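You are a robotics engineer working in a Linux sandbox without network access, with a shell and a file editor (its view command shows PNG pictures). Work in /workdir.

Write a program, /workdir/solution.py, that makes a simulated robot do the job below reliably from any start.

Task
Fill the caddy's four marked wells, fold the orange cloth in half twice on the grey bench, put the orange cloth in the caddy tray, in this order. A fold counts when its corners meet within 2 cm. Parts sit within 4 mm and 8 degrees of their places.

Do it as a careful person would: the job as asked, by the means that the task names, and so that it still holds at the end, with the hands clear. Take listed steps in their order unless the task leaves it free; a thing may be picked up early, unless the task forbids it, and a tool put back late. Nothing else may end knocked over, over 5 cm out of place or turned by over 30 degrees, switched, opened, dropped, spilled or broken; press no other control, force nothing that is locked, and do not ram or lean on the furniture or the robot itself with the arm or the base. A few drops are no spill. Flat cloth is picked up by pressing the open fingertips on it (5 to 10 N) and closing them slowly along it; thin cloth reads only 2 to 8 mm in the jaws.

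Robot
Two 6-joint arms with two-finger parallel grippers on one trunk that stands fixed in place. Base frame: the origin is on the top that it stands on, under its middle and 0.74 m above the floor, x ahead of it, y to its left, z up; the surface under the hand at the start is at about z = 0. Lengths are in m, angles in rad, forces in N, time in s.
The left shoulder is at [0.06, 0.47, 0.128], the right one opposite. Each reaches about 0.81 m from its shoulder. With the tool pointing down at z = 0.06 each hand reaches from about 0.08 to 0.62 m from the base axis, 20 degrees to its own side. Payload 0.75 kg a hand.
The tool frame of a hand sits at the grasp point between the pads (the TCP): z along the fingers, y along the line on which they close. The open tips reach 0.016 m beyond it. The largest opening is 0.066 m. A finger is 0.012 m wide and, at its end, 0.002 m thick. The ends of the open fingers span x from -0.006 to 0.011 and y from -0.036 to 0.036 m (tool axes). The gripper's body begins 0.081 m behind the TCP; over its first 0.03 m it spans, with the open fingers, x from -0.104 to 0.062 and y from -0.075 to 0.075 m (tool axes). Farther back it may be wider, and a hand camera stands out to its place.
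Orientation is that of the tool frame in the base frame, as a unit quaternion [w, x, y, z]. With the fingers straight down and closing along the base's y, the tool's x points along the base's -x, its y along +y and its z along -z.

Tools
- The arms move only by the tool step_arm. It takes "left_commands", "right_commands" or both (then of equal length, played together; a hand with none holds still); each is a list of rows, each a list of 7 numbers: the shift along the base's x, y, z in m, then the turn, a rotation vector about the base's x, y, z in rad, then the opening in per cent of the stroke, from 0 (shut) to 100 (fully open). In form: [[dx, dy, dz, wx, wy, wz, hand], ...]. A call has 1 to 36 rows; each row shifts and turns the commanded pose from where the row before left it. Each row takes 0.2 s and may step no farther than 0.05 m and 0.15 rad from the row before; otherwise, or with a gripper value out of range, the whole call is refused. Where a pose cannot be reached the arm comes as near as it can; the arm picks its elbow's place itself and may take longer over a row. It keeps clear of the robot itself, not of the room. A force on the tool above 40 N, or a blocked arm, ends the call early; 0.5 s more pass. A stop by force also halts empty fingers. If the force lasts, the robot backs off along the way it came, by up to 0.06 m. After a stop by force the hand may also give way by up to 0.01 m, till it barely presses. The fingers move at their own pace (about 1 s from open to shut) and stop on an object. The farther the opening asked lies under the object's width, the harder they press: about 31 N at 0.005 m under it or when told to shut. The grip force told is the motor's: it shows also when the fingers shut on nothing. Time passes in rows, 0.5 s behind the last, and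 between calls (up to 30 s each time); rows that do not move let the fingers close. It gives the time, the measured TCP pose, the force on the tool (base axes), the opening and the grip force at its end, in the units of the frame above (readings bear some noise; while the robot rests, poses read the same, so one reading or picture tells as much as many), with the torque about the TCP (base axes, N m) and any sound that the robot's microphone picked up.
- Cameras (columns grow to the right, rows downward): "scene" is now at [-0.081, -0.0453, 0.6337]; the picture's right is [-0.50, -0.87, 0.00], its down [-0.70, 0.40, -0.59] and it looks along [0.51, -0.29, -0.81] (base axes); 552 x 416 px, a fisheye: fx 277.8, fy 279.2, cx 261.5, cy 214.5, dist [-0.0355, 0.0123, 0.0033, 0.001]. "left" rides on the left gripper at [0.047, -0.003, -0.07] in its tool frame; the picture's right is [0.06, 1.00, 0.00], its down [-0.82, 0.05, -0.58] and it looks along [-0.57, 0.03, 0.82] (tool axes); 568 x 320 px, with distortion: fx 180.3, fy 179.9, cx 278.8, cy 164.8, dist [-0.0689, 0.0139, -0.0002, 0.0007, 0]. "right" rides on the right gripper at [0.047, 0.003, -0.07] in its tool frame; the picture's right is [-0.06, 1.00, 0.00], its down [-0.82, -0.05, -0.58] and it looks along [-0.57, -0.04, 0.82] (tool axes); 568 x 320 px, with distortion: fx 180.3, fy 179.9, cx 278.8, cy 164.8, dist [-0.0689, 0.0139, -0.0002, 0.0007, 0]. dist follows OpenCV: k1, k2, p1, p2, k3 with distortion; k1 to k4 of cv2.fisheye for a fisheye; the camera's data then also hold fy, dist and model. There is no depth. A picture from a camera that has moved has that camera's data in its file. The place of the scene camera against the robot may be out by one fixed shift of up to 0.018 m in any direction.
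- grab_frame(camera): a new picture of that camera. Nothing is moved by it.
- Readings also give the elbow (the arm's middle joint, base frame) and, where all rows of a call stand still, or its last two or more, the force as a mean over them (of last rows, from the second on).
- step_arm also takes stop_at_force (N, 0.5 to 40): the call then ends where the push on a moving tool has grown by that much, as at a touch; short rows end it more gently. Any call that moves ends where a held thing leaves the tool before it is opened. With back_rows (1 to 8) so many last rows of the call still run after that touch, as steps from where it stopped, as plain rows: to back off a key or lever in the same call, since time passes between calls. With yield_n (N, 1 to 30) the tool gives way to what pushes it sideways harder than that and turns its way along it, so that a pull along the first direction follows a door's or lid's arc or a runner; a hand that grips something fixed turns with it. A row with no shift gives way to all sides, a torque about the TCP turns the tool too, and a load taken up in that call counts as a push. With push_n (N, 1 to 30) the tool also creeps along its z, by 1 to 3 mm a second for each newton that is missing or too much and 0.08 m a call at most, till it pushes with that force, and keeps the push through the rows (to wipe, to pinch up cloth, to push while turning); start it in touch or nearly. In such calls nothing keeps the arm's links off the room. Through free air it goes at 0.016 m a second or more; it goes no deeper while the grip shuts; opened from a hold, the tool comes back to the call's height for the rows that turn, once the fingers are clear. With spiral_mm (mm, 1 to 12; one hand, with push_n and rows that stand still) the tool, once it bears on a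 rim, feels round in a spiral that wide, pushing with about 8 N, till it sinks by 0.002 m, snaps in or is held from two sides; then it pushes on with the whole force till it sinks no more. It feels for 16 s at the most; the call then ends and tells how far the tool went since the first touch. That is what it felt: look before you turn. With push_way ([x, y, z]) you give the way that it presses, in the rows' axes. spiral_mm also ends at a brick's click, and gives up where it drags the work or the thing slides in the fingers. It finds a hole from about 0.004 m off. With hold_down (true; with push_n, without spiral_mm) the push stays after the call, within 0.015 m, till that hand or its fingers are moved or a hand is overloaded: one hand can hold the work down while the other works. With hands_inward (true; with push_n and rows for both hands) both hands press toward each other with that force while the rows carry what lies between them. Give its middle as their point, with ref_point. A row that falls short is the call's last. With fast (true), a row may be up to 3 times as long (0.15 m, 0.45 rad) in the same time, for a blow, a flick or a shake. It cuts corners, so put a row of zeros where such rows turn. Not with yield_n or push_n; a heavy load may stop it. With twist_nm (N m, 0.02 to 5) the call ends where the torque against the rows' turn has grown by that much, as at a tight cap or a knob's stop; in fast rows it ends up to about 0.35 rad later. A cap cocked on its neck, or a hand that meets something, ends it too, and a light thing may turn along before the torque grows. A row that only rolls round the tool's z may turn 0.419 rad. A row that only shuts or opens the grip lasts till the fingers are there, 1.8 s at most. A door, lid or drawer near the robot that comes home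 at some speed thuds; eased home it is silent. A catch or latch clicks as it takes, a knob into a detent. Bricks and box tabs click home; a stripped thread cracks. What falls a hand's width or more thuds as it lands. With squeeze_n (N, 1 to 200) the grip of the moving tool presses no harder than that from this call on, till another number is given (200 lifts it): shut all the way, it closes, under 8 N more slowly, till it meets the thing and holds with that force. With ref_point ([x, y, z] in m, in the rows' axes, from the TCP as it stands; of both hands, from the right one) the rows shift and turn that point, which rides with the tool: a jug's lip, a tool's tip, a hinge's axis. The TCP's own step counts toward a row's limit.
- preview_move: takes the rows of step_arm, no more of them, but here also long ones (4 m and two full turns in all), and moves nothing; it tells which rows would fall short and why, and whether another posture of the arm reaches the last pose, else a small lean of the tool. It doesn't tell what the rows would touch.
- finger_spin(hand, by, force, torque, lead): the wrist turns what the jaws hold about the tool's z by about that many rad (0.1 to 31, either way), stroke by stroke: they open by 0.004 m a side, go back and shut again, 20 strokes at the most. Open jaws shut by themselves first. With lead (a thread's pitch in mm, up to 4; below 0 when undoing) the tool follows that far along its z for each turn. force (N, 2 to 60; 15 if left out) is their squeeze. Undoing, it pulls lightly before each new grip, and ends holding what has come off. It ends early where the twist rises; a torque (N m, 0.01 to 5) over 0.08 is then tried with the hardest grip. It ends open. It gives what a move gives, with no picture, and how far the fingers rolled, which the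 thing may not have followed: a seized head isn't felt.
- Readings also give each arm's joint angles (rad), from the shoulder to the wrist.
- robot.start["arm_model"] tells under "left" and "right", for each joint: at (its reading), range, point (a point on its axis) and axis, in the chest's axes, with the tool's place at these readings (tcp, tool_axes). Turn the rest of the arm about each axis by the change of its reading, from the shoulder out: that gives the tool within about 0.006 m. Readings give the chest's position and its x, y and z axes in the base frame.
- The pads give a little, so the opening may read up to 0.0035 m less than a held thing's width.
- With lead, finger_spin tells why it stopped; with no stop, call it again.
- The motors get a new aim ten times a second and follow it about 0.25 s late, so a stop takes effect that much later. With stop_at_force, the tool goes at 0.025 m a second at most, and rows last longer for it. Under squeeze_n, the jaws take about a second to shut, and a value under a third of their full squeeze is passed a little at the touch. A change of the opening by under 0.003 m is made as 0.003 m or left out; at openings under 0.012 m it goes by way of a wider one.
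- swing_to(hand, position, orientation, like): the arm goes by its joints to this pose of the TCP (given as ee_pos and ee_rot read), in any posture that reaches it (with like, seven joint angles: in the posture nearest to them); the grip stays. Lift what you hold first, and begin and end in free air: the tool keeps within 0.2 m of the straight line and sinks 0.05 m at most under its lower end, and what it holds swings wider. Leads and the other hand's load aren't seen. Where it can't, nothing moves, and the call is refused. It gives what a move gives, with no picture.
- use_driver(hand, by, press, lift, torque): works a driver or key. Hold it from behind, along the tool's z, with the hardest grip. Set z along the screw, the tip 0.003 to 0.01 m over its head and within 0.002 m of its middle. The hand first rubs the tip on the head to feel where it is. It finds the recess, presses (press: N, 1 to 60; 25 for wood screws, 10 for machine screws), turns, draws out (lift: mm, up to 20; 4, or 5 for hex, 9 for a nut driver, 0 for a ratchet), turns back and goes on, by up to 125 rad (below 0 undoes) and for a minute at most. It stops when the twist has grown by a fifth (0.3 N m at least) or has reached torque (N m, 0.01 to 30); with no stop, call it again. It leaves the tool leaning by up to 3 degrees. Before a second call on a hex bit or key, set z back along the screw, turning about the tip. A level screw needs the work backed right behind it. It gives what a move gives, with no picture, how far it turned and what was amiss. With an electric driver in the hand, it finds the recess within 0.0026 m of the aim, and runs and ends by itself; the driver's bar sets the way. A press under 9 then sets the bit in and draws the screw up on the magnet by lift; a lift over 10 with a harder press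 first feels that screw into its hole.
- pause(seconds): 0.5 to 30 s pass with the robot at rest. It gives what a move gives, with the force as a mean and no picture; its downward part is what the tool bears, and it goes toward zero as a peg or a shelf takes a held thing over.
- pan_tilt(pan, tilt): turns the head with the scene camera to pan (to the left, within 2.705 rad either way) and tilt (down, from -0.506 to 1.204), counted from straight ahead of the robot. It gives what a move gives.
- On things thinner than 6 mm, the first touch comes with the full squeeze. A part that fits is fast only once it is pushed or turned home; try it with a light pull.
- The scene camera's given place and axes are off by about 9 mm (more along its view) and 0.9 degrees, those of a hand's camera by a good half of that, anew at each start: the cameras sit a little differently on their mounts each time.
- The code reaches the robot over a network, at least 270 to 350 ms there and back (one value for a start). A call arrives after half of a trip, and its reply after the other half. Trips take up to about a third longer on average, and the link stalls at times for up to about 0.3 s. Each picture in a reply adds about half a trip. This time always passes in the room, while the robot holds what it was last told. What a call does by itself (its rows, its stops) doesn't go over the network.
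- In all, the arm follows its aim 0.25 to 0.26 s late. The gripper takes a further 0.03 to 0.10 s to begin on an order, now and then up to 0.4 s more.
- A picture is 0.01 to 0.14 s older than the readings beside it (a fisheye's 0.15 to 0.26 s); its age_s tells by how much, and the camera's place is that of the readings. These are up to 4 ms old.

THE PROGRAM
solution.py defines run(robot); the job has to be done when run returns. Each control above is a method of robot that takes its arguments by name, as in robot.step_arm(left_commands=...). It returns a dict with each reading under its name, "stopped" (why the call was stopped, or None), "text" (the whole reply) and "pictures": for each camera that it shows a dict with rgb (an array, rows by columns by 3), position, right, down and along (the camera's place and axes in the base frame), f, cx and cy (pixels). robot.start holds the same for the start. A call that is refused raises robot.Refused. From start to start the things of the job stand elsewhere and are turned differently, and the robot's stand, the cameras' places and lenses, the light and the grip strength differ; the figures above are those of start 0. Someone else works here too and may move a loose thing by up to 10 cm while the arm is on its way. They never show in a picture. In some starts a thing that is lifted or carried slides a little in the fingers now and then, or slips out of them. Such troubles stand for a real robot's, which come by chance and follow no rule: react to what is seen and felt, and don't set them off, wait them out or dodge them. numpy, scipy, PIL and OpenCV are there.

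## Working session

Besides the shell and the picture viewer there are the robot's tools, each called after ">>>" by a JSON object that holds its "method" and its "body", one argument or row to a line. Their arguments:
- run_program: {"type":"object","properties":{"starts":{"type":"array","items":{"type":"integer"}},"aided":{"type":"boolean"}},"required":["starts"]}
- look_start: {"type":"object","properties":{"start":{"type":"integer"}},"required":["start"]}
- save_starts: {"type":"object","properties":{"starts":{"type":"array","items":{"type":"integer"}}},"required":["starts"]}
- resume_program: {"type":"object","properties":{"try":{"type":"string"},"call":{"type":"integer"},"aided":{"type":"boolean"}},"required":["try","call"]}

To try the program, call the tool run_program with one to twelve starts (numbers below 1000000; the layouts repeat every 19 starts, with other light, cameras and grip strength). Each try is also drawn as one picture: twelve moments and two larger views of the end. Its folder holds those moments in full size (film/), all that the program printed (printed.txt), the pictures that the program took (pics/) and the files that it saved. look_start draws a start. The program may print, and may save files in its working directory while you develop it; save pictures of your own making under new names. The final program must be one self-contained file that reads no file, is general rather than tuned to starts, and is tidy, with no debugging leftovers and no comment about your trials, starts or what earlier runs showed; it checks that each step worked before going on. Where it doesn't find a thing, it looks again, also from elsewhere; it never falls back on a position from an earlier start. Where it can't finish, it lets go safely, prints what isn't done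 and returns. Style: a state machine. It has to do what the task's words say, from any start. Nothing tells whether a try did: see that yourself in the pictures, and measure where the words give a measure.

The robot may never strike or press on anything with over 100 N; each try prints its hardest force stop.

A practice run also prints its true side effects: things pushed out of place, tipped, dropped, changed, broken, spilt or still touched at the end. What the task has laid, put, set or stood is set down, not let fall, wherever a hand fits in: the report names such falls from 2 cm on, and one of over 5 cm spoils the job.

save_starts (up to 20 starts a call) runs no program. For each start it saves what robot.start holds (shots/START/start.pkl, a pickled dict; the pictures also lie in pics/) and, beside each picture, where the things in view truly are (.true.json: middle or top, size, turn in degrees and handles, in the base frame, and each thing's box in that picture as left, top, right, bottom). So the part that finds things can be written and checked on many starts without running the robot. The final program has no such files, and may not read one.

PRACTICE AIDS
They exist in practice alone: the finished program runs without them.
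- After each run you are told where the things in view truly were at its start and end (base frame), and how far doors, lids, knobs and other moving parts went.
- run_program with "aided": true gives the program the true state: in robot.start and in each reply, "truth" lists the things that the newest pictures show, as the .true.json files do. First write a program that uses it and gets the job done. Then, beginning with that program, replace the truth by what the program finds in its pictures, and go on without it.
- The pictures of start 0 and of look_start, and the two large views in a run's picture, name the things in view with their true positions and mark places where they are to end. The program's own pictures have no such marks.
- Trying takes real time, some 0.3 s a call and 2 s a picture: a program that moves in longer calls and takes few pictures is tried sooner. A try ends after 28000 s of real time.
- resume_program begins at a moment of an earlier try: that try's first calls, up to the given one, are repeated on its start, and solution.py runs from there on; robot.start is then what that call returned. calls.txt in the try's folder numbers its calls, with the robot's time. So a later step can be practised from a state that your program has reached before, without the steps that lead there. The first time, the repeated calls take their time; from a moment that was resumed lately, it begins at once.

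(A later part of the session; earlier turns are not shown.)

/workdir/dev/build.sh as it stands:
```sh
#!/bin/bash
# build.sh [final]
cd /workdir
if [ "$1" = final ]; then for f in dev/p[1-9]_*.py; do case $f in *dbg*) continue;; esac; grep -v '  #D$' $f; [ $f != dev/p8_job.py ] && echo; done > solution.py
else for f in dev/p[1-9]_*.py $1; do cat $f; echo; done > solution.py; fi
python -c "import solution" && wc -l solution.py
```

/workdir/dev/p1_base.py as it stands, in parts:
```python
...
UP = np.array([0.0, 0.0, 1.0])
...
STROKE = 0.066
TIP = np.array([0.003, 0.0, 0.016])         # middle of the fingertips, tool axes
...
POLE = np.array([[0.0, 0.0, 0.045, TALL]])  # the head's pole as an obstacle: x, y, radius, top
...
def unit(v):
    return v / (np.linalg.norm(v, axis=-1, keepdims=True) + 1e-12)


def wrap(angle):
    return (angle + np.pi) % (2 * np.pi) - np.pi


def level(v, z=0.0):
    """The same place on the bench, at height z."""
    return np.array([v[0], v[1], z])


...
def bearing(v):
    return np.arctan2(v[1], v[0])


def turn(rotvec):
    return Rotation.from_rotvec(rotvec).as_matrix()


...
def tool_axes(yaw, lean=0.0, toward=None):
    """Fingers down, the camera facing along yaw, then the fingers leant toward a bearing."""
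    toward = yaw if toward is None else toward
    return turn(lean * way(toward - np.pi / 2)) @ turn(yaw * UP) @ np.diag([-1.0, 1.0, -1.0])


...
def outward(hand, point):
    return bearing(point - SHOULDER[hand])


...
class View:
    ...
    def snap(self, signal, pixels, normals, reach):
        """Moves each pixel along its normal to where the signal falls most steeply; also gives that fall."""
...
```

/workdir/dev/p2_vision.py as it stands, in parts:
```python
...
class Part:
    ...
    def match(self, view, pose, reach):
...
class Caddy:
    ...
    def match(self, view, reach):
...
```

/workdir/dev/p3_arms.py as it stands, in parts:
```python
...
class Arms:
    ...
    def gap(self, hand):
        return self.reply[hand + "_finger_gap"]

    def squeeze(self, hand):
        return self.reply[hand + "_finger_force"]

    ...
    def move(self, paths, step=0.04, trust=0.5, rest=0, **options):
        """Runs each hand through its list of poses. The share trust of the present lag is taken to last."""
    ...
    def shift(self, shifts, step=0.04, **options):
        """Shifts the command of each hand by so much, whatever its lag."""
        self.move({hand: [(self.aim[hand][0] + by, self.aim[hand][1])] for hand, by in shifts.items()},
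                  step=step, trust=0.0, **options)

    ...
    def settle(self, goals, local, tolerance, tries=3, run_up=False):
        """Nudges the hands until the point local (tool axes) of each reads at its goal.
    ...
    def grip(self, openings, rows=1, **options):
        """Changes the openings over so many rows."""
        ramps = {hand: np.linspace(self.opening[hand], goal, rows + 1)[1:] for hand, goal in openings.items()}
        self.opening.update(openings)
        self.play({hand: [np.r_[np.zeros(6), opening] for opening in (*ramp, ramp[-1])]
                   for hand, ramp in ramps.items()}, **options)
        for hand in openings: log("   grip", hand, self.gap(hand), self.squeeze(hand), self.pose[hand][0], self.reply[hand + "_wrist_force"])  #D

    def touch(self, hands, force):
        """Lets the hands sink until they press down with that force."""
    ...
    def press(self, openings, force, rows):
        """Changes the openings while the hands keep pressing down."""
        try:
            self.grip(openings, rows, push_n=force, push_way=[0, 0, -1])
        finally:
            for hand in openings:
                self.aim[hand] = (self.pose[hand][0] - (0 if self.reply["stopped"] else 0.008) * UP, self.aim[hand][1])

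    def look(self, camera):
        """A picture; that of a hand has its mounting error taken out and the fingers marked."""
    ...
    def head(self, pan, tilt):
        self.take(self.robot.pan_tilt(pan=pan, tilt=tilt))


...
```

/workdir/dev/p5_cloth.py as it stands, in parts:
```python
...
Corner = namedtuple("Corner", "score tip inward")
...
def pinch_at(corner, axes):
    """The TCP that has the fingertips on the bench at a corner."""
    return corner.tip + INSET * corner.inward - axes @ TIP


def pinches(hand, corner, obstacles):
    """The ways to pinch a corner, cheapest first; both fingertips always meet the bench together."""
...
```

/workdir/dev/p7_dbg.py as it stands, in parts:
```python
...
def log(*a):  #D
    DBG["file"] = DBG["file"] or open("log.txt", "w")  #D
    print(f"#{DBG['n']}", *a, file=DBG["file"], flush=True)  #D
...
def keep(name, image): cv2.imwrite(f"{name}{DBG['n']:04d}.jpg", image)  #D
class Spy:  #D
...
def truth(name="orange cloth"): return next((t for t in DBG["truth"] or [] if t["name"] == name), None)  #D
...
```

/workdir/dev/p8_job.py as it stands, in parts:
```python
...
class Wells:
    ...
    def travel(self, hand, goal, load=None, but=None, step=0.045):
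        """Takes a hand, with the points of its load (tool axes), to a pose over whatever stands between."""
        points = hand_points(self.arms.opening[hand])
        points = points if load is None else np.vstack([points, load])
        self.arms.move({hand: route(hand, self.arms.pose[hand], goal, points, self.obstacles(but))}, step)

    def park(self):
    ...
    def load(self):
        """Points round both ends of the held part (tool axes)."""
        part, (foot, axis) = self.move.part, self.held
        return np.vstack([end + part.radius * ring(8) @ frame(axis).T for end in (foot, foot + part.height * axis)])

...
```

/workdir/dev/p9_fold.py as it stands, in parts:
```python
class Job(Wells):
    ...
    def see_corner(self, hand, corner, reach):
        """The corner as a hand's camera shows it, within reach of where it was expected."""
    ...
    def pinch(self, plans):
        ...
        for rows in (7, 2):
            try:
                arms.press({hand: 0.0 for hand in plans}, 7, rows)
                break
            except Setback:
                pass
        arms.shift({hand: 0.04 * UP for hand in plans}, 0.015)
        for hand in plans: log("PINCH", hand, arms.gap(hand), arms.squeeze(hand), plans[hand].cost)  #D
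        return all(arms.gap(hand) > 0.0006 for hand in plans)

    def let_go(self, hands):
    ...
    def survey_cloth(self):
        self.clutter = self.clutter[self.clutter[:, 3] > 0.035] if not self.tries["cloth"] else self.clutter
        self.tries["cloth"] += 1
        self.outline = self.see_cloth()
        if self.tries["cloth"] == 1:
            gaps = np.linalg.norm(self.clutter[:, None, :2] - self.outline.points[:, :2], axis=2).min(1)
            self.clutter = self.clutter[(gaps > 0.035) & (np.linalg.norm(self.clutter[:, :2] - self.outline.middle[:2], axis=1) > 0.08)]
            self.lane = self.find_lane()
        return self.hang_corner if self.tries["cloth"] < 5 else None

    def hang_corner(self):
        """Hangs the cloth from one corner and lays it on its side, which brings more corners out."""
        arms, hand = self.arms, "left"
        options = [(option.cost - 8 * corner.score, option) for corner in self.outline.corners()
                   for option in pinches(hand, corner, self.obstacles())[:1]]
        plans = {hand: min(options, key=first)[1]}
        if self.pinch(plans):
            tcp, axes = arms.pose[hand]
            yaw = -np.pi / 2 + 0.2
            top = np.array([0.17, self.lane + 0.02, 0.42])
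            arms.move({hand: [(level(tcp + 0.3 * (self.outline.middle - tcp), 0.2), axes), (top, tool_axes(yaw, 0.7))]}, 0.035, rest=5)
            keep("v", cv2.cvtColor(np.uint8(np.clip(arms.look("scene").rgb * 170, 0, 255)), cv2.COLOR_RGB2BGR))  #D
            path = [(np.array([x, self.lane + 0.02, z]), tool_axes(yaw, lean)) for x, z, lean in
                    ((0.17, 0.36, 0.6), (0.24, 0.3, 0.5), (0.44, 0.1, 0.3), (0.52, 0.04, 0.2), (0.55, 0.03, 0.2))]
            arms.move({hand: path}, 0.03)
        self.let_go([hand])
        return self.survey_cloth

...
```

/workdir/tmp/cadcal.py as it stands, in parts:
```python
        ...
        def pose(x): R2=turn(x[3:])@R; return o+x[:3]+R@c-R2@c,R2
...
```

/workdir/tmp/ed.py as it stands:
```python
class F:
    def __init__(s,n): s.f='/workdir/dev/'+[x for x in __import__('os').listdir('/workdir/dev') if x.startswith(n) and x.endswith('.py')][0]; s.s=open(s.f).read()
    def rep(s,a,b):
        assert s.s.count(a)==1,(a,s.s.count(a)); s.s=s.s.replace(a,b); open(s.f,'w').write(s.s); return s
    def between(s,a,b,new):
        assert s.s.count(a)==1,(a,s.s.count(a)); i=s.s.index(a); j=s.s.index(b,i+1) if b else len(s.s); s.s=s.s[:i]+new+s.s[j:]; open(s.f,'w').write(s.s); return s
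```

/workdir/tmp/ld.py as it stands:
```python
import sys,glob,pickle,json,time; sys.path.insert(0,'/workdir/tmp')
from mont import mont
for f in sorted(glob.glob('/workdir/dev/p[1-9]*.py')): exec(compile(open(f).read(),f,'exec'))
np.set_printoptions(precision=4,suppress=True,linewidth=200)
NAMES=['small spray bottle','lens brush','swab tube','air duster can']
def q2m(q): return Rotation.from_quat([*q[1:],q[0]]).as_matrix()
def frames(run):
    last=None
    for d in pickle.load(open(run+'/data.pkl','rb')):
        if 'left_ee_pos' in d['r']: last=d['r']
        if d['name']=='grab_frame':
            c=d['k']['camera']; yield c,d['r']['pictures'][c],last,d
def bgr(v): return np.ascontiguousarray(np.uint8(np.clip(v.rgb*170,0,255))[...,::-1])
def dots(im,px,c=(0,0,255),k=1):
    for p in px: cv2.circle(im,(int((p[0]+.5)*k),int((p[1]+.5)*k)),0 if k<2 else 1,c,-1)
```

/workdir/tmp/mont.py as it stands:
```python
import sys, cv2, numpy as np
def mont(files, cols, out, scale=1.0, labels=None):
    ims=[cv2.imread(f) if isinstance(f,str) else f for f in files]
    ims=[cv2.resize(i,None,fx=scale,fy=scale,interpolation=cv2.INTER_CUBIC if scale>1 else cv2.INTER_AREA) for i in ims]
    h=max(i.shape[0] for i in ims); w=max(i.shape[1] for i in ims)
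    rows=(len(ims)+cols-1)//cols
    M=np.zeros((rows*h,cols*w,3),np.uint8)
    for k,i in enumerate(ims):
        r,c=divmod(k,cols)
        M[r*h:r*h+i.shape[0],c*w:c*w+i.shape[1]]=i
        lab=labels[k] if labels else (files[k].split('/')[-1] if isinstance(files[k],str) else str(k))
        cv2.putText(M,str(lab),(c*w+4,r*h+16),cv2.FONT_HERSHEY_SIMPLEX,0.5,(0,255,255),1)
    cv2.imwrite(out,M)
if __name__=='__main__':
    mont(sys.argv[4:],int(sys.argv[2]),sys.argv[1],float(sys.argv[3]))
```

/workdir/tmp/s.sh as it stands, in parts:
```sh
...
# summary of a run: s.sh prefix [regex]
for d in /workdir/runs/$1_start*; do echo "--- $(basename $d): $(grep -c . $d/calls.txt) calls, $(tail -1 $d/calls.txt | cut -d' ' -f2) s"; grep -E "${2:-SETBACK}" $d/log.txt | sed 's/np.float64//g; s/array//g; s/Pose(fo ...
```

```bash
cd /workdir; grep -v "move\|in_well\|offsets" runs/013_start2/log.txt | sed 's/np.float64//g; s/array//g' | cut -c1-200 | head -50; python tmp/mont.py tmp/a.png 5 0.9 $(ls runs/013_start2/[shv]0*.jpg | sort -t/ -k3.2 | head -10)
```

```text
#3 == STATE survey 302.2 None
#5 overview caddy 0.6627517066988613
#5 lying ((0.4585961468848527), Pose(foot=([ 0.4583, -0.1961,  0.0115]), axis=([ 0.9239, -0.3827,  0.    ])))
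#5 locate lens brush 0.46337139755305606 Pose(foot=([ 0.4642, -0.2035, -0.    ]), axis=([0., 0., 1.]))
#5 == STATE survey_cloth 305.3 None
#7 TRUTH 0.29 [0.291 0.273 0.012 0.35  0.22  0.001 0.323 0.176 0.025 0.419 0.305 0.001]
#7 lane 0.115 0.23471718004047376
#7 == STATE hang_corner 311.1 None
#9 TRUTH 0.29 [0.291 0.273 0.012 0.35  0.22  0.001 0.323 0.176 0.025 0.419 0.305 0.001]
#11 TRUTH 0.29 [0.291 0.273 0.012 0.35  0.22  0.001 0.323 0.176 0.025 0.419 0.305 0.001]
#12    settle [([-0.4, -0.2, -0.6])]
#13    grip left 0.0304 1.1 [0.3595 0.129  0.0172] [-0.9, 1.9, 12.2]
#14    grip left 0.03 0.6 [0.3594 0.1291 0.0172] [-1.1, 3.5, 8.3]
#14 touch left [ 0.9 -0.7  1.2]
#15 STOP stopped in row 6 (left hand): the held thing left the tool; the commanded pose is now the measured one
#16    grip left 0.0 26.0 [0.362  0.1259 0.0173] [-0.2, -0.5, 13.5]
#17 PINCH left 0.0 26.1 0.5163003129621682
#18    grip left 0.035 0.1 [0.3576 0.131  0.0393] [-1.1, 0.7, -5.2]
#19 == STATE survey_cloth 335.8 None
#22 TRUTH 0.29 [0.292 0.269 0.01  0.349 0.219 0.001 0.322 0.169 0.019 0.42  0.304 0.001]
#22 == STATE hang_corner 342.4 None
#24 TRUTH 0.29 [0.292 0.269 0.01  0.349 0.219 0.001 0.322 0.169 0.019 0.42  0.304 0.001]
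#26 TRUTH 0.29 [0.292 0.269 0.01  0.349 0.219 0.001 0.322 0.169 0.019 0.42  0.304 0.001]
#27    settle [([-0.5, -0.8, -1.1])]
#28    grip left 0.0298 0.0 [0.4183 0.2783 0.0169] [-2.3, 0.5, 12.5]
#29    grip left 0.0298 0.1 [0.4183 0.2783 0.0169] [-2.6, 1.1, 8.1]
#29 touch left [ 1.3 -0.2  0.9]
#30    grip left 0.0 25.8 [0.4188 0.278  0.0169] [0.6, 0.4, 9.1]
#31 PINCH left 0.0 25.7 0.4777667124238495
#32    grip left 0.035 0.1 [0.4131 0.2812 0.0429] [2.1, -0.9, -5.5]
#33 == STATE survey_cloth 363.6 None
#36 TRUTH 0.29 [0.292 0.27  0.01  0.349 0.219 0.001 0.323 0.168 0.021 0.415 0.312 0.001]
#36 == STATE hang_corner 369.3 None
#38 TRUTH 0.29 [0.292 0.27  0.01  0.349 0.219 0.001 0.323 0.168 0.021 0.415 0.312 0.001]
#40 TRUTH 0.29 [0.292 0.27  0.01  0.349 0.219 0.001 0.323 0.168 0.021 0.415 0.312 0.001]
#41    settle [([-1.9, -0.2, -1.7])]
#42    grip left 0.0298 0.1 [0.4172 0.2844 0.0171] [0.6, 0.6, 10.6]
#43    grip left 0.0298 0.1 [0.4171 0.2844 0.017 ] [2.1, 1.0, 11.3]
#43 touch left [ 3.5 -0.6  1. ]
#44    grip left 0.0 3.0 [0.4182 0.2835 0.017 ] [4.7, -1.0, 11.1]
#45 PINCH left 0.0 0.1 0.44671893768535537
#46    grip left 0.035 0.0 [0.411  0.2873 0.0414] [2.7, -0.2, -5.5]
#47 == STATE survey_cloth 394.2 None
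#50 TRUTH 0.29 [0.292 0.27  0.01  0.349 0.219 0.001 0.325 0.166 0.016 0.406 0.318 0.001]
#50 == STATE hang_corner 399.9 None
#52 TRUTH 0.29 [0.292 0.27  0.01  0.349 0.219 0.001 0.325 0.166 0.016 0.406 0.318 0.001]
#54 TRUTH 0.29 [0.292 0.27  0.01  0.349 0.219 0.001 0.325 0.166 0.016 0.406 0.318 0.001]
#55    settle [([-0.7, -0.2, -0.3])]
#56    grip left 0.0296 0.1 [0.4118 0.2908 0.017 ] [0.5, -0.5, 13.5]
#57    grip left 0.0298 0.0 [0.4116 0.2909 0.017 ] [-2.2, 1.6, 8.2]
```

View /workdir/tmp/a.png

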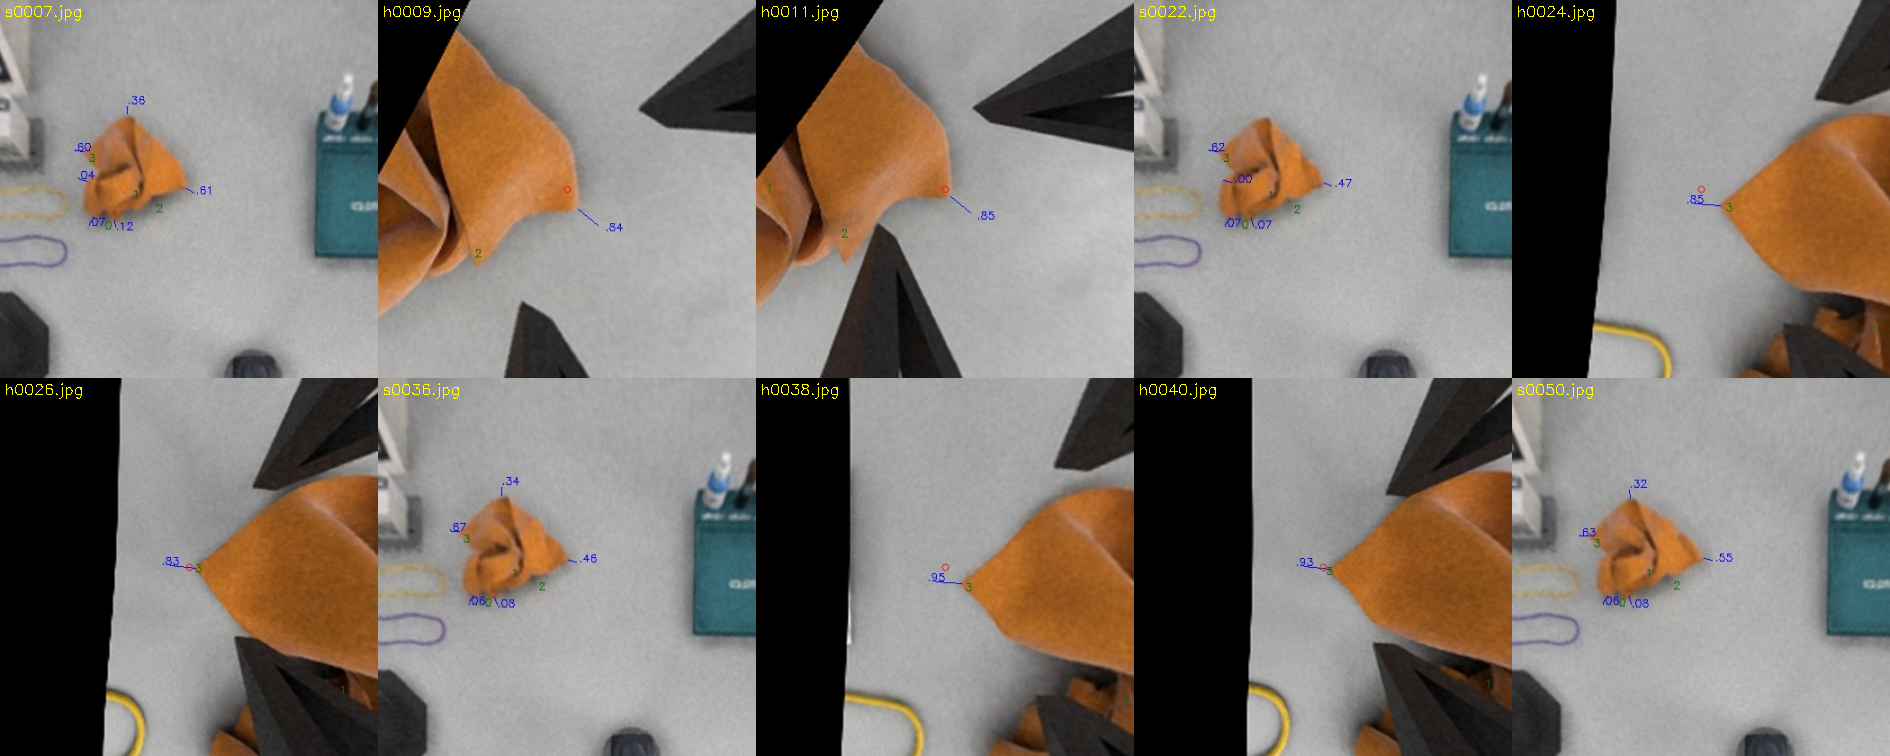

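```bash
cd /workdir; python - <<'E'
exec(open('/workdir/tmp/ed.py').read())
f=F('p9')
f.rep('''        return all(arms.gap(hand) > 0.0006 for hand in plans)
''','''        for hand in plans: snap(arms.look(hand), "l")  #D
        t = truth(); log("LIFTED", t and t["top_z"], t and np.array(t["own_corners"])[:, 2])  #D
        return True
''')
f.rep('''keep("v", cv2.cvtColor(np.uint8(np.clip(arms.look("scene").rgb * 170, 0, 255)), cv2.COLOR_RGB2BGR))''','''snap(arms.look("scene"), "v"); snap(arms.look(hand), "v")''')
f.rep('< 5 else None','< 4 else None')
f=F('p7')
f.s+='''def snap(view, name): keep(name, cv2.cvtColor(np.uint8(np.clip(view.rgb * 170, 0, 255)), cv2.COLOR_RGB2BGR))  #D
'''
open(f.f,'w').write(f.s)
E
dev/build.sh
cat > tmp/m.sh <<'E'
#!/bin/bash
# m.sh "run glob" letters cols scale [first] [count]
cd /workdir; L=""; for d in runs/$1; do L="$L $(ls $d/[$2]0*.jpg | sort -t/ -k3.2 | tail -n +${5:-1} | head -${6:-40})"; done; python tmp/mont.py tmp/a.png $3 $4 $L
E
cat > tmp/l.sh <<'E'
#!/bin/bash
cd /workdir; for d in runs/$1; do echo "--- $d"; grep -E "${2:-SETBACK|PINCH|STATE}" $d/log.txt | sed 's/np.float64//g; s/array//g' | tr -s ' ' | cut -c1-${3:-150}; grep -A12 Traceback $d/printed.txt | tail -6; done
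E
chmod +x tmp/m.sh tmp/l.sh
```

```text
1476 solution.py
```

>>> {"method": "resume_program", "body": {
  "try": "011_start2",
  "call": 167,
  "aided": true
}}

```text
start 2: the program ran to its end; ended at 452 s after 69 calls; force stops 0; side effects: none; picture: runs/014_start2/film.png
truly, at the start (base frame, m): teal caddy middle [0.348, -0.215, 0.014], turned -91.0 degrees; small spray bottle middle [0.213, 0.121, 0.05], turned -128.0 degrees; lens brush middle [0.494, -0.028, 0.048], turned 159.0 degrees; swab tube middle [0.298, -0.034, 0.04], turned 46.0 degrees; air duster can middle [0.218, -0.021, 0.05], turned -30.0 degrees; orange cloth middle [0.363, 0.215, 0.019], its own corners [[0.291, 0.273, 0.012], [0.35, 0.22, 0.001], [0.323, 0.176, 0.025], [0.419, 0.305, 0.001]], 29% lying open; grey bench top [0.341, -0.025, 0.0], turned -90.0 degrees; caddy tray top [0.321, -0.214, 0.004], turned -91.0 degrees; white panel meter middle [0.326, -0.36, 0.021], turned -90.0 degrees; black panel meter middle [0.246, -0.36, 0.021], turned -90.0 degrees; grey panel meter middle [0.406, -0.36, 0.021], turned -90.0 degrees; yellow patch lead middle [0.325, 0.434, 0.003]; red mushroom head middle [0.364, -0.438, 0.013], turned -90.0 degrees; black pointer knob middle [0.298, -0.438, 0.01], turned -90.0 degrees; purple patch lead middle [0.237, 0.434, 0.003]; blue pointer knob middle [0.237, -0.438, 0.01], turned -90.0 degrees
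truly, at the end (base frame, m): teal caddy middle [0.344, -0.217, 0.014], turned -92.0 degrees; small spray bottle middle [0.444, -0.145, 0.054], turned -137.0 degrees; lens brush middle [0.442, -0.196, 0.052], turned 154.0 degrees; swab tube middle [0.442, -0.24, 0.044], turned 26.0 degrees; air duster can middle [0.441, -0.292, 0.054], turned -42.0 degrees; orange cloth middle [0.363, 0.22, 0.019], its own corners [[0.291, 0.272, 0.012], [0.35, 0.22, 0.001], [0.326, 0.175, 0.026], [0.407, 0.321, 0.001]], 29% lying open; grey bench top [0.341, -0.025, 0.0], turned -90.0 degrees; caddy tray top [0.316, -0.216, 0.004], turned -92.0 degrees; blue pointer knob middle [0.237, -0.438, 0.01], turned -90.0 degrees; black pointer knob middle [0.298, -0.438, 0.01], turned -90.0 degrees; black panel meter middle [0.246, -0.36, 0.021], turned -90.0 degrees; red mushroom head middle [0.364, -0.438, 0.013], turned -90.0 degrees; white panel meter middle [0.326, -0.36, 0.021], turned -90.0 degrees; purple network plug middle [0.217, 0.57, 0.007], turned 0.0 degrees; purple patch lead middle [0.237, 0.434, 0.003]; purple network plug middle [0.259, 0.57, 0.007], turned 0.0 degrees
```

```bash
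cd /workdir; tmp/l.sh '014*' "PINCH|LIFT|SETB|STOP"; tmp/m.sh '014*' slv 5 0.7
```

```text
--- runs/014_start2
#21 PINCH left 0.0 25.8 0.46022487683577107
#22 LIFTED 0.057 [0.012 0.001 0.026 0.001]
#40 PINCH left 0.0 0.1 0.42169930803681943
#41 LIFTED 0.056 [0.012 0.001 0.026 0.001]
#59 PINCH left 0.0 1.1 0.4331991751544462
#60 LIFTED 0.056 [0.012 0.001 0.026 0.001]
```

View /workdir/tmp/a.png

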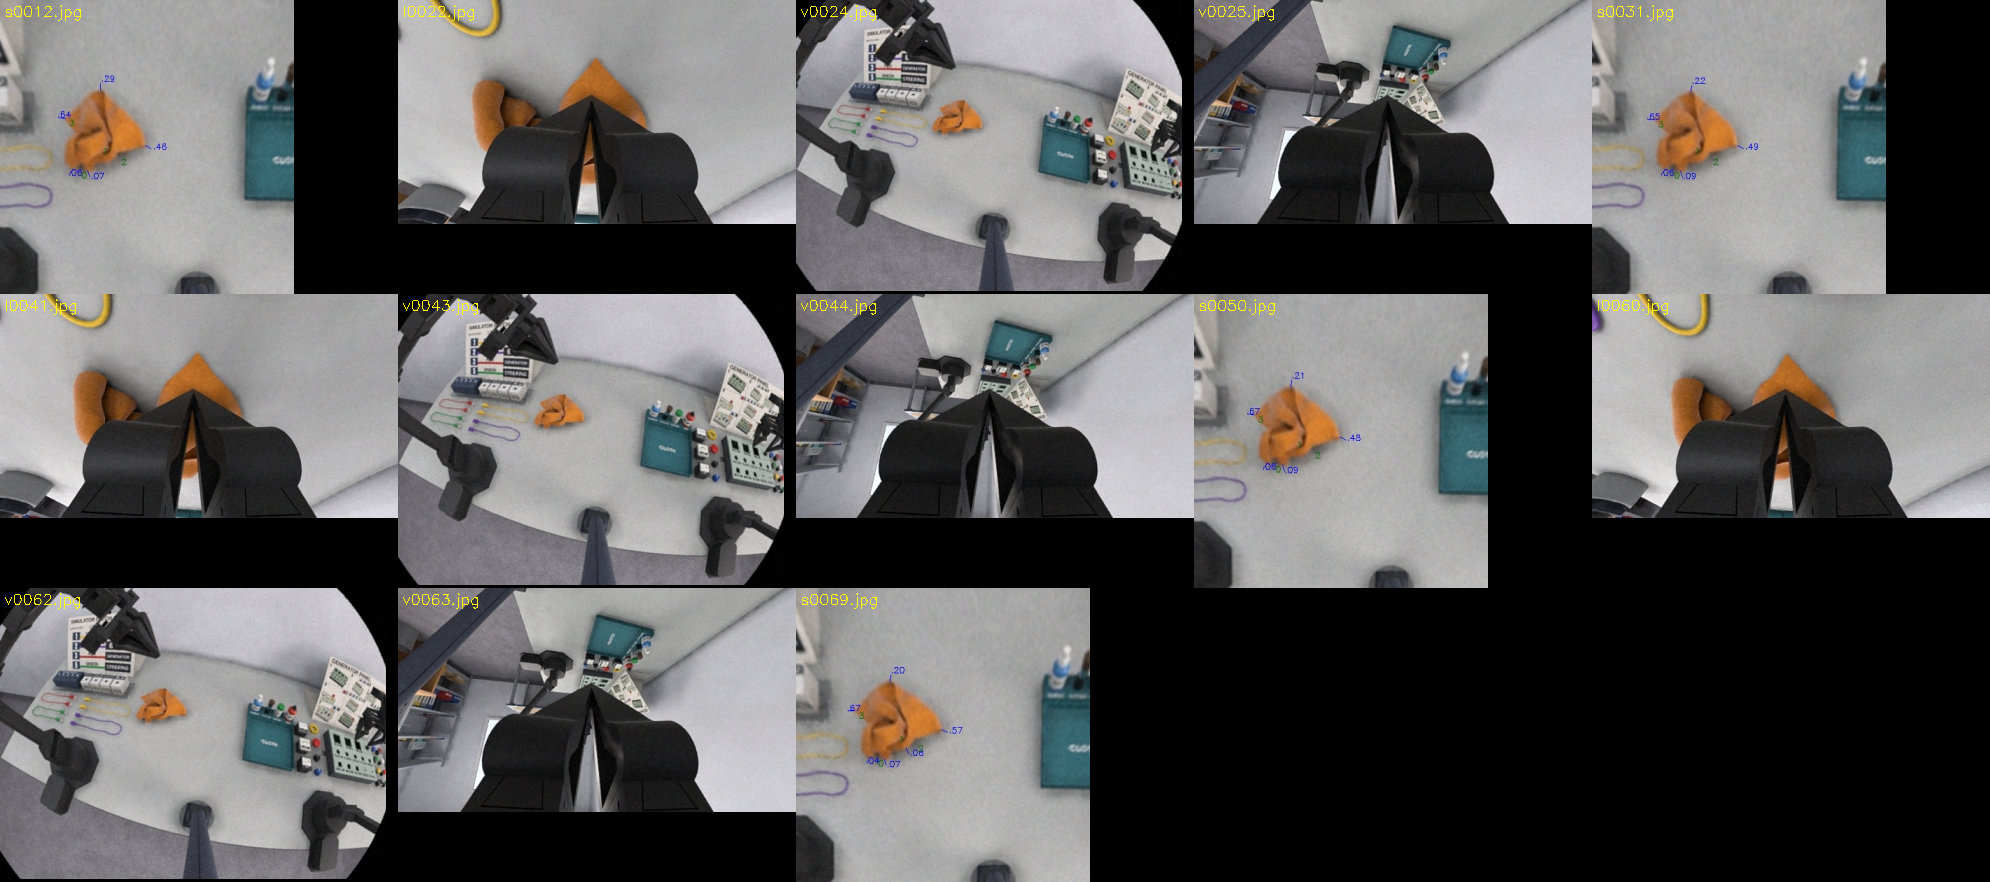

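```bash
cd /workdir; tmp/l.sh '01[34]*' "^#[0-9]+ corner|PINCH" 200 | sed 's/Corner(score=//; s/inward=//; s/tip=//'; python - <<'E'
exec(open('/workdir/tmp/ld.py').read())
f=open('runs/014_start2/data.pkl','rb')
while True:
    try: d=pickle.load(f)
    except EOFError: break
    if 15<=d['n']<=21 and d['name']=='step_arm':
        r=d['r']; R=q2m(r['left_ee_rot']); print(d['n'],r['left_ee_pos'],np.degrees(R[2,:2]).round(1),R[:2,1].round(2),r['left_wrist_force'],(np.array(r['left_ft_torque'])@R).round(2),r['left_finger_gap'],r['left_finger_force'])
        if d['n']==20: print(r['text'])
E
```

```text
--- runs/013_start2
#9 corner left (0.8390215773211404), ([0.349 , 0.1174, 0. ]), ([0.6242, 0.7813, 0. ])) moved [-11.9 -6.7 0. ]
#11 corner left (0.8456490856402971), ([0.3448, 0.114 , 0. ]), ([0.657 , 0.7539, 0. ])) moved [-4.2 -3.4 0. ]
#17 PINCH left 0.0 26.1 0.5163003129621682
#24 corner left (0.8505275057666905), ([0.4209, 0.3093, 0. ]), ([-0.1017, -0.9948, 0. ])) moved [-10. -11.3 0. ]
#26 corner left (0.8271657492436135), ([0.4199, 0.3054, 0. ]), ([-0.1059, -0.9944, 0. ])) moved [-1. -4. 0.]
#31 PINCH left 0.0 25.7 0.4777667124238495
#38 corner left (0.9483469081609788), ([0.4173, 0.3159, 0. ]), ([-0.0707, -0.9975, 0. ])) moved [-9.8 -9.9 0. ]
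#40 corner left (0.9281663979854804), ([0.4161, 0.3119, 0. ]), ([-0.0946, -0.9955, 0. ])) moved [-1.1 -4. 0. ]
#45 PINCH left 0.0 0.1 0.44671893768535537
#52 corner left (0.9258817750013782), ([0.4088, 0.3226, 0. ]), ([ 0.0488, -0.9988, 0. ])) moved [ -9.9 -11.5 0. ]
#54 corner left (0.9000827761905389), ([0.408 , 0.3184, 0. ]), ([ 0.0362, -0.9993, 0. ])) moved [-0.8 -4.2 0. ]
#59 PINCH left 0.0 25.8 0.39199166619237424
--- runs/014_start2
#14 corner left (0.8549765749728491), ([0.4205, 0.3104, 0. ]), ([-0.0773, -0.997 , 0. ])) moved [ -9.9 -10.6 0. ]
#16 corner left (0.884759579282904), ([0.4201, 0.306 , 0. ]), ([-0.1031, -0.9947, 0. ])) moved [-0.4 -4.4 0. ]
#21 PINCH left 0.0 25.8 0.46022487683577107
#33 corner left (0.9783303472573677), ([0.4183, 0.3167, 0. ]), ([-0.0164, -0.9999, 0. ])) moved [ -9.4 -10.5 0. ]
#35 corner left (0.9564122844743262), ([0.4171, 0.3119, 0. ]), ([-0.0222, -0.9998, 0. ])) moved [-1.2 -4.8 0. ]
#40 PINCH left 0.0 0.1 0.42169930803681943
#52 corner left (0.987207949505766), ([0.4146, 0.3221, 0. ]), ([-0.0101, -0.9999, 0. ])) moved [-10.1 -11. 0. ]
#54 corner left (0.9435486334004936), ([0.4137, 0.318 , 0. ]), ([-0.0208, -0.9998, 0. ])) moved [-1. -4.2 0. ]
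#59 PINCH left 0.0 1.1 0.4331991751544462
15 [0.4221, 0.2832, 0.0451] [0.  0.6] [ 1.   -0.08] [1.1, -1.1, 4.0] [0.27 0.04 0.01] 0.066 0.1
17 [0.4175, 0.2798, 0.0247] [0.  0.2] [ 1.   -0.09] [1.4, -1.1, 3.5] [ 0.23  0.11 -0.01] 0.03 0.1
18 [0.4196, 0.2787, 0.0167] [-0.2  0.7] [ 1.  -0.1] [1.6, -0.2, 13.3] [ 0.23  0.16 -0.08] 0.0298 0.0
19 [0.4194, 0.2787, 0.0168] [-0.2  0.7] [ 1.  -0.1] [0.7, -0.1, 8.1] [-0.26 -0.09 -0.13] 0.0298 0.0
20 [0.4193, 0.2782, 0.0168] [-0.   0.9] [ 0.99 -0.1 ] [2.7, -1.3, 8.7] [-0.1   0.04 -0.02] 0.0 26.0
t: 342.7
left_ee_pos: [0.4193, 0.2782, 0.0168]
left_ee_rot: [0.006, 0.742, 0.67, 0.005]
left_wrist_force: [2.7, -1.3, 8.7]
left_mean force: [-0.19, 0.29, 10.15]
left_ft_torque: [0.03, -0.1, 0.02]
left_finger_gap: 0.0
left_finger_force: 26.0
left_joint angles: [0.492, 0.351, 0.0, 1.833, -0.007, 0.944, -1.176]
left_elbow: [0.2002, 0.395, 0.389]
right_ee_pos: [0.2497, -0.4665, 0.2513]
right_ee_rot: [0.001, -0.002, 1.0, -0.002]
right_wrist_force: [2.5, -0.3, -0.1]
right_mean force: [1.72, 0.29, 0.36]
right_ft_torque: [0.04, -0.09, 0.03]
right_finger_gap: 0.0656
right_finger_force: 0.1
right_joint angles: [0.023, -0.557, 0.0, 2.004, -0.003, 1.695, 0.017]
right_elbow: [-0.0481, -0.473, 0.4141]
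left joints allow a turn about the tool's z of: [1.745, -4.189]
chest position: [-0.0001, 0.0001, 0.1278]
chest axes: [[1.0, 0.0, 0.0002], [0.0, 1.0, 0.0001], [-0.0002, -0.0001, 1.0]]
head pan, tilt: [0.248, 1.051]
21 [0.4131, 0.2816, 0.0415] [ 0.8 -1.3] [ 0.99 -0.1 ] [0.7, -1.1, -6.9] [-0.23 -0.1  -0.01] 0.0 25.8
```

```bash
cd /workdir; cat > dev/x_pinch.py <<'E'
def study(job, variants, hand="left", index=3):
    arms = job.arms
    job.park(); arms.head(0.25, 1.05); arms.look("scene")
    t = truth(); tip = level(np.array(t["own_corners"][index])); corner = Corner(1, tip, unit(level(np.array(t["centre"]) - tip)))
    plan = pinches(hand, corner, POLE)[0]
    flip = np.pi if plan.axes[:, 0] @ corner.inward > 0 else 0
    job.travel(hand, (pinch_at(corner, plan.axes) + 0.08 * UP, plan.axes))
    pulled = 0
    for k, v in variants:
        v = dict(dict(o=0.03, i=0.024, F=7, rows=7, tilt=0, skew=0, lean=0, sq=None), **v)
        arms.opening[hand] = STROKE
        tip = level(np.array(truth()["own_corners"][index]))
        yaw = bearing(corner.inward) + flip
        if abs(wrap(yaw + v["skew"] - outward(hand, tip))) > abs(wrap(yaw - v["skew"] - outward(hand, tip))): v["skew"] *= -1
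        axes = tool_axes(yaw + v["skew"], v["lean"]); axes = turn(v["tilt"] * axes[:, 0]) @ axes
        try:
            arms.move({hand: [(tip + v["i"] * corner.inward - axes @ TIP + 0.03 * UP, axes)]}, 0.03, 1.0)
            try: corner = job.see_corner(hand, Corner(1, tip, corner.inward), 0.03)
            except Setback: log("nocorner"); corner = Corner(0, tip, corner.inward)
            goal = corner.tip + v["i"] * corner.inward - axes @ TIP
            arms.opening[hand] = v["o"]
            arms.move({hand: [(goal + 0.008 * UP, axes)]}, 0.01, 1.0, rest=1)
            arms.settle({hand: goal + 0.008 * UP}, np.zeros(3), np.array([0.003, 0.003, 0.006]))
            arms.touch([hand], v["F"])
            before = np.array(truth()["own_corners"][index]); tcp, R = arms.pose[hand]
            stop = 0
            for rows in (v["rows"], 2):
                try: arms.press({hand: 0.0}, v["F"], rows); break
                except Setback: stop = 1
            g0, s0 = arms.gap(hand), arms.squeeze(hand); mid = np.array(truth()["own_corners"][index])
            arms.shift({hand: 0.04 * UP - 0.02 * corner.inward * (pulled < 3)}, 0.015)
            after = np.array(truth()["own_corners"][index]); ok = after[2] > 0.008
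            pulled += ok
            log("TRIAL", k, int(ok), "gap %.1f %.1f sq %.0f %.0f" % (1000 * g0, 1000 * arms.gap(hand), s0, arms.squeeze(hand)), "stop", stop, "tip", (1000 * (before - tcp) @ R).round(0)[:2], "slid", (1000 * (mid - before) @ R).round(0), "z %.1f" % (1000 * tcp[2]), "tilt %.1f" % np.degrees(R[2, 1]), "sc %.2f" % corner.score)
            if ok and pulled < 3: snap(arms.look(hand), "l")
            arms.shift({hand: -0.022 * UP}, 0.015)
            arms.grip({hand: 0.04})
        except Setback as e: log("SETBACK", e)
        arms.shift({hand: 0.02 * UP})

def run(robot):
    robot = Spy(robot); job = Job(robot)
    V = [{}, dict(o=0.045, i=0.032), dict(o=0.06, i=0.04), dict(i=0.035), dict(F=12), dict(F=4), dict(rows=16), dict(tilt=0.06), dict(tilt=-0.06),
         dict(skew=0.78, i=0.035), dict(skew=1.57, i=0.032), dict(lean=0.3), dict(lean=-0.3), dict(o=0.02, i=0.02), dict(o=0.045), dict(o=0.06, i=0.02)]
    study(job, [(1, V[1])] + list(enumerate(V)))
E
dev/build.sh dev/x_pinch.py
cat > tmp/tr.py <<'E'
import sys,glob,re,collections
D=collections.defaultdict(list); R=sorted(glob.glob(f'/workdir/runs/{sys.argv[1]}_start*'))
print([r.split('start')[1] for r in R])
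for r in R:
    for l in open(r+'/log.txt'):
        m=re.match(r'#\d+ TRIAL (\d+) (\d) gap (\S+) (\S+) sq (\S+) (\S+)',l)
        if m: D[int(m[1])].append(('Y' if m[2]=='1' else '-')+m[4]+'/'+m[6])
for k in sorted(D): print(k,sum(x[0]=='Y' for x in D[k]),len(D[k]),' '.join(f'{x:8}' for x in D[k]))
E
```

```text
1522 solution.py
```

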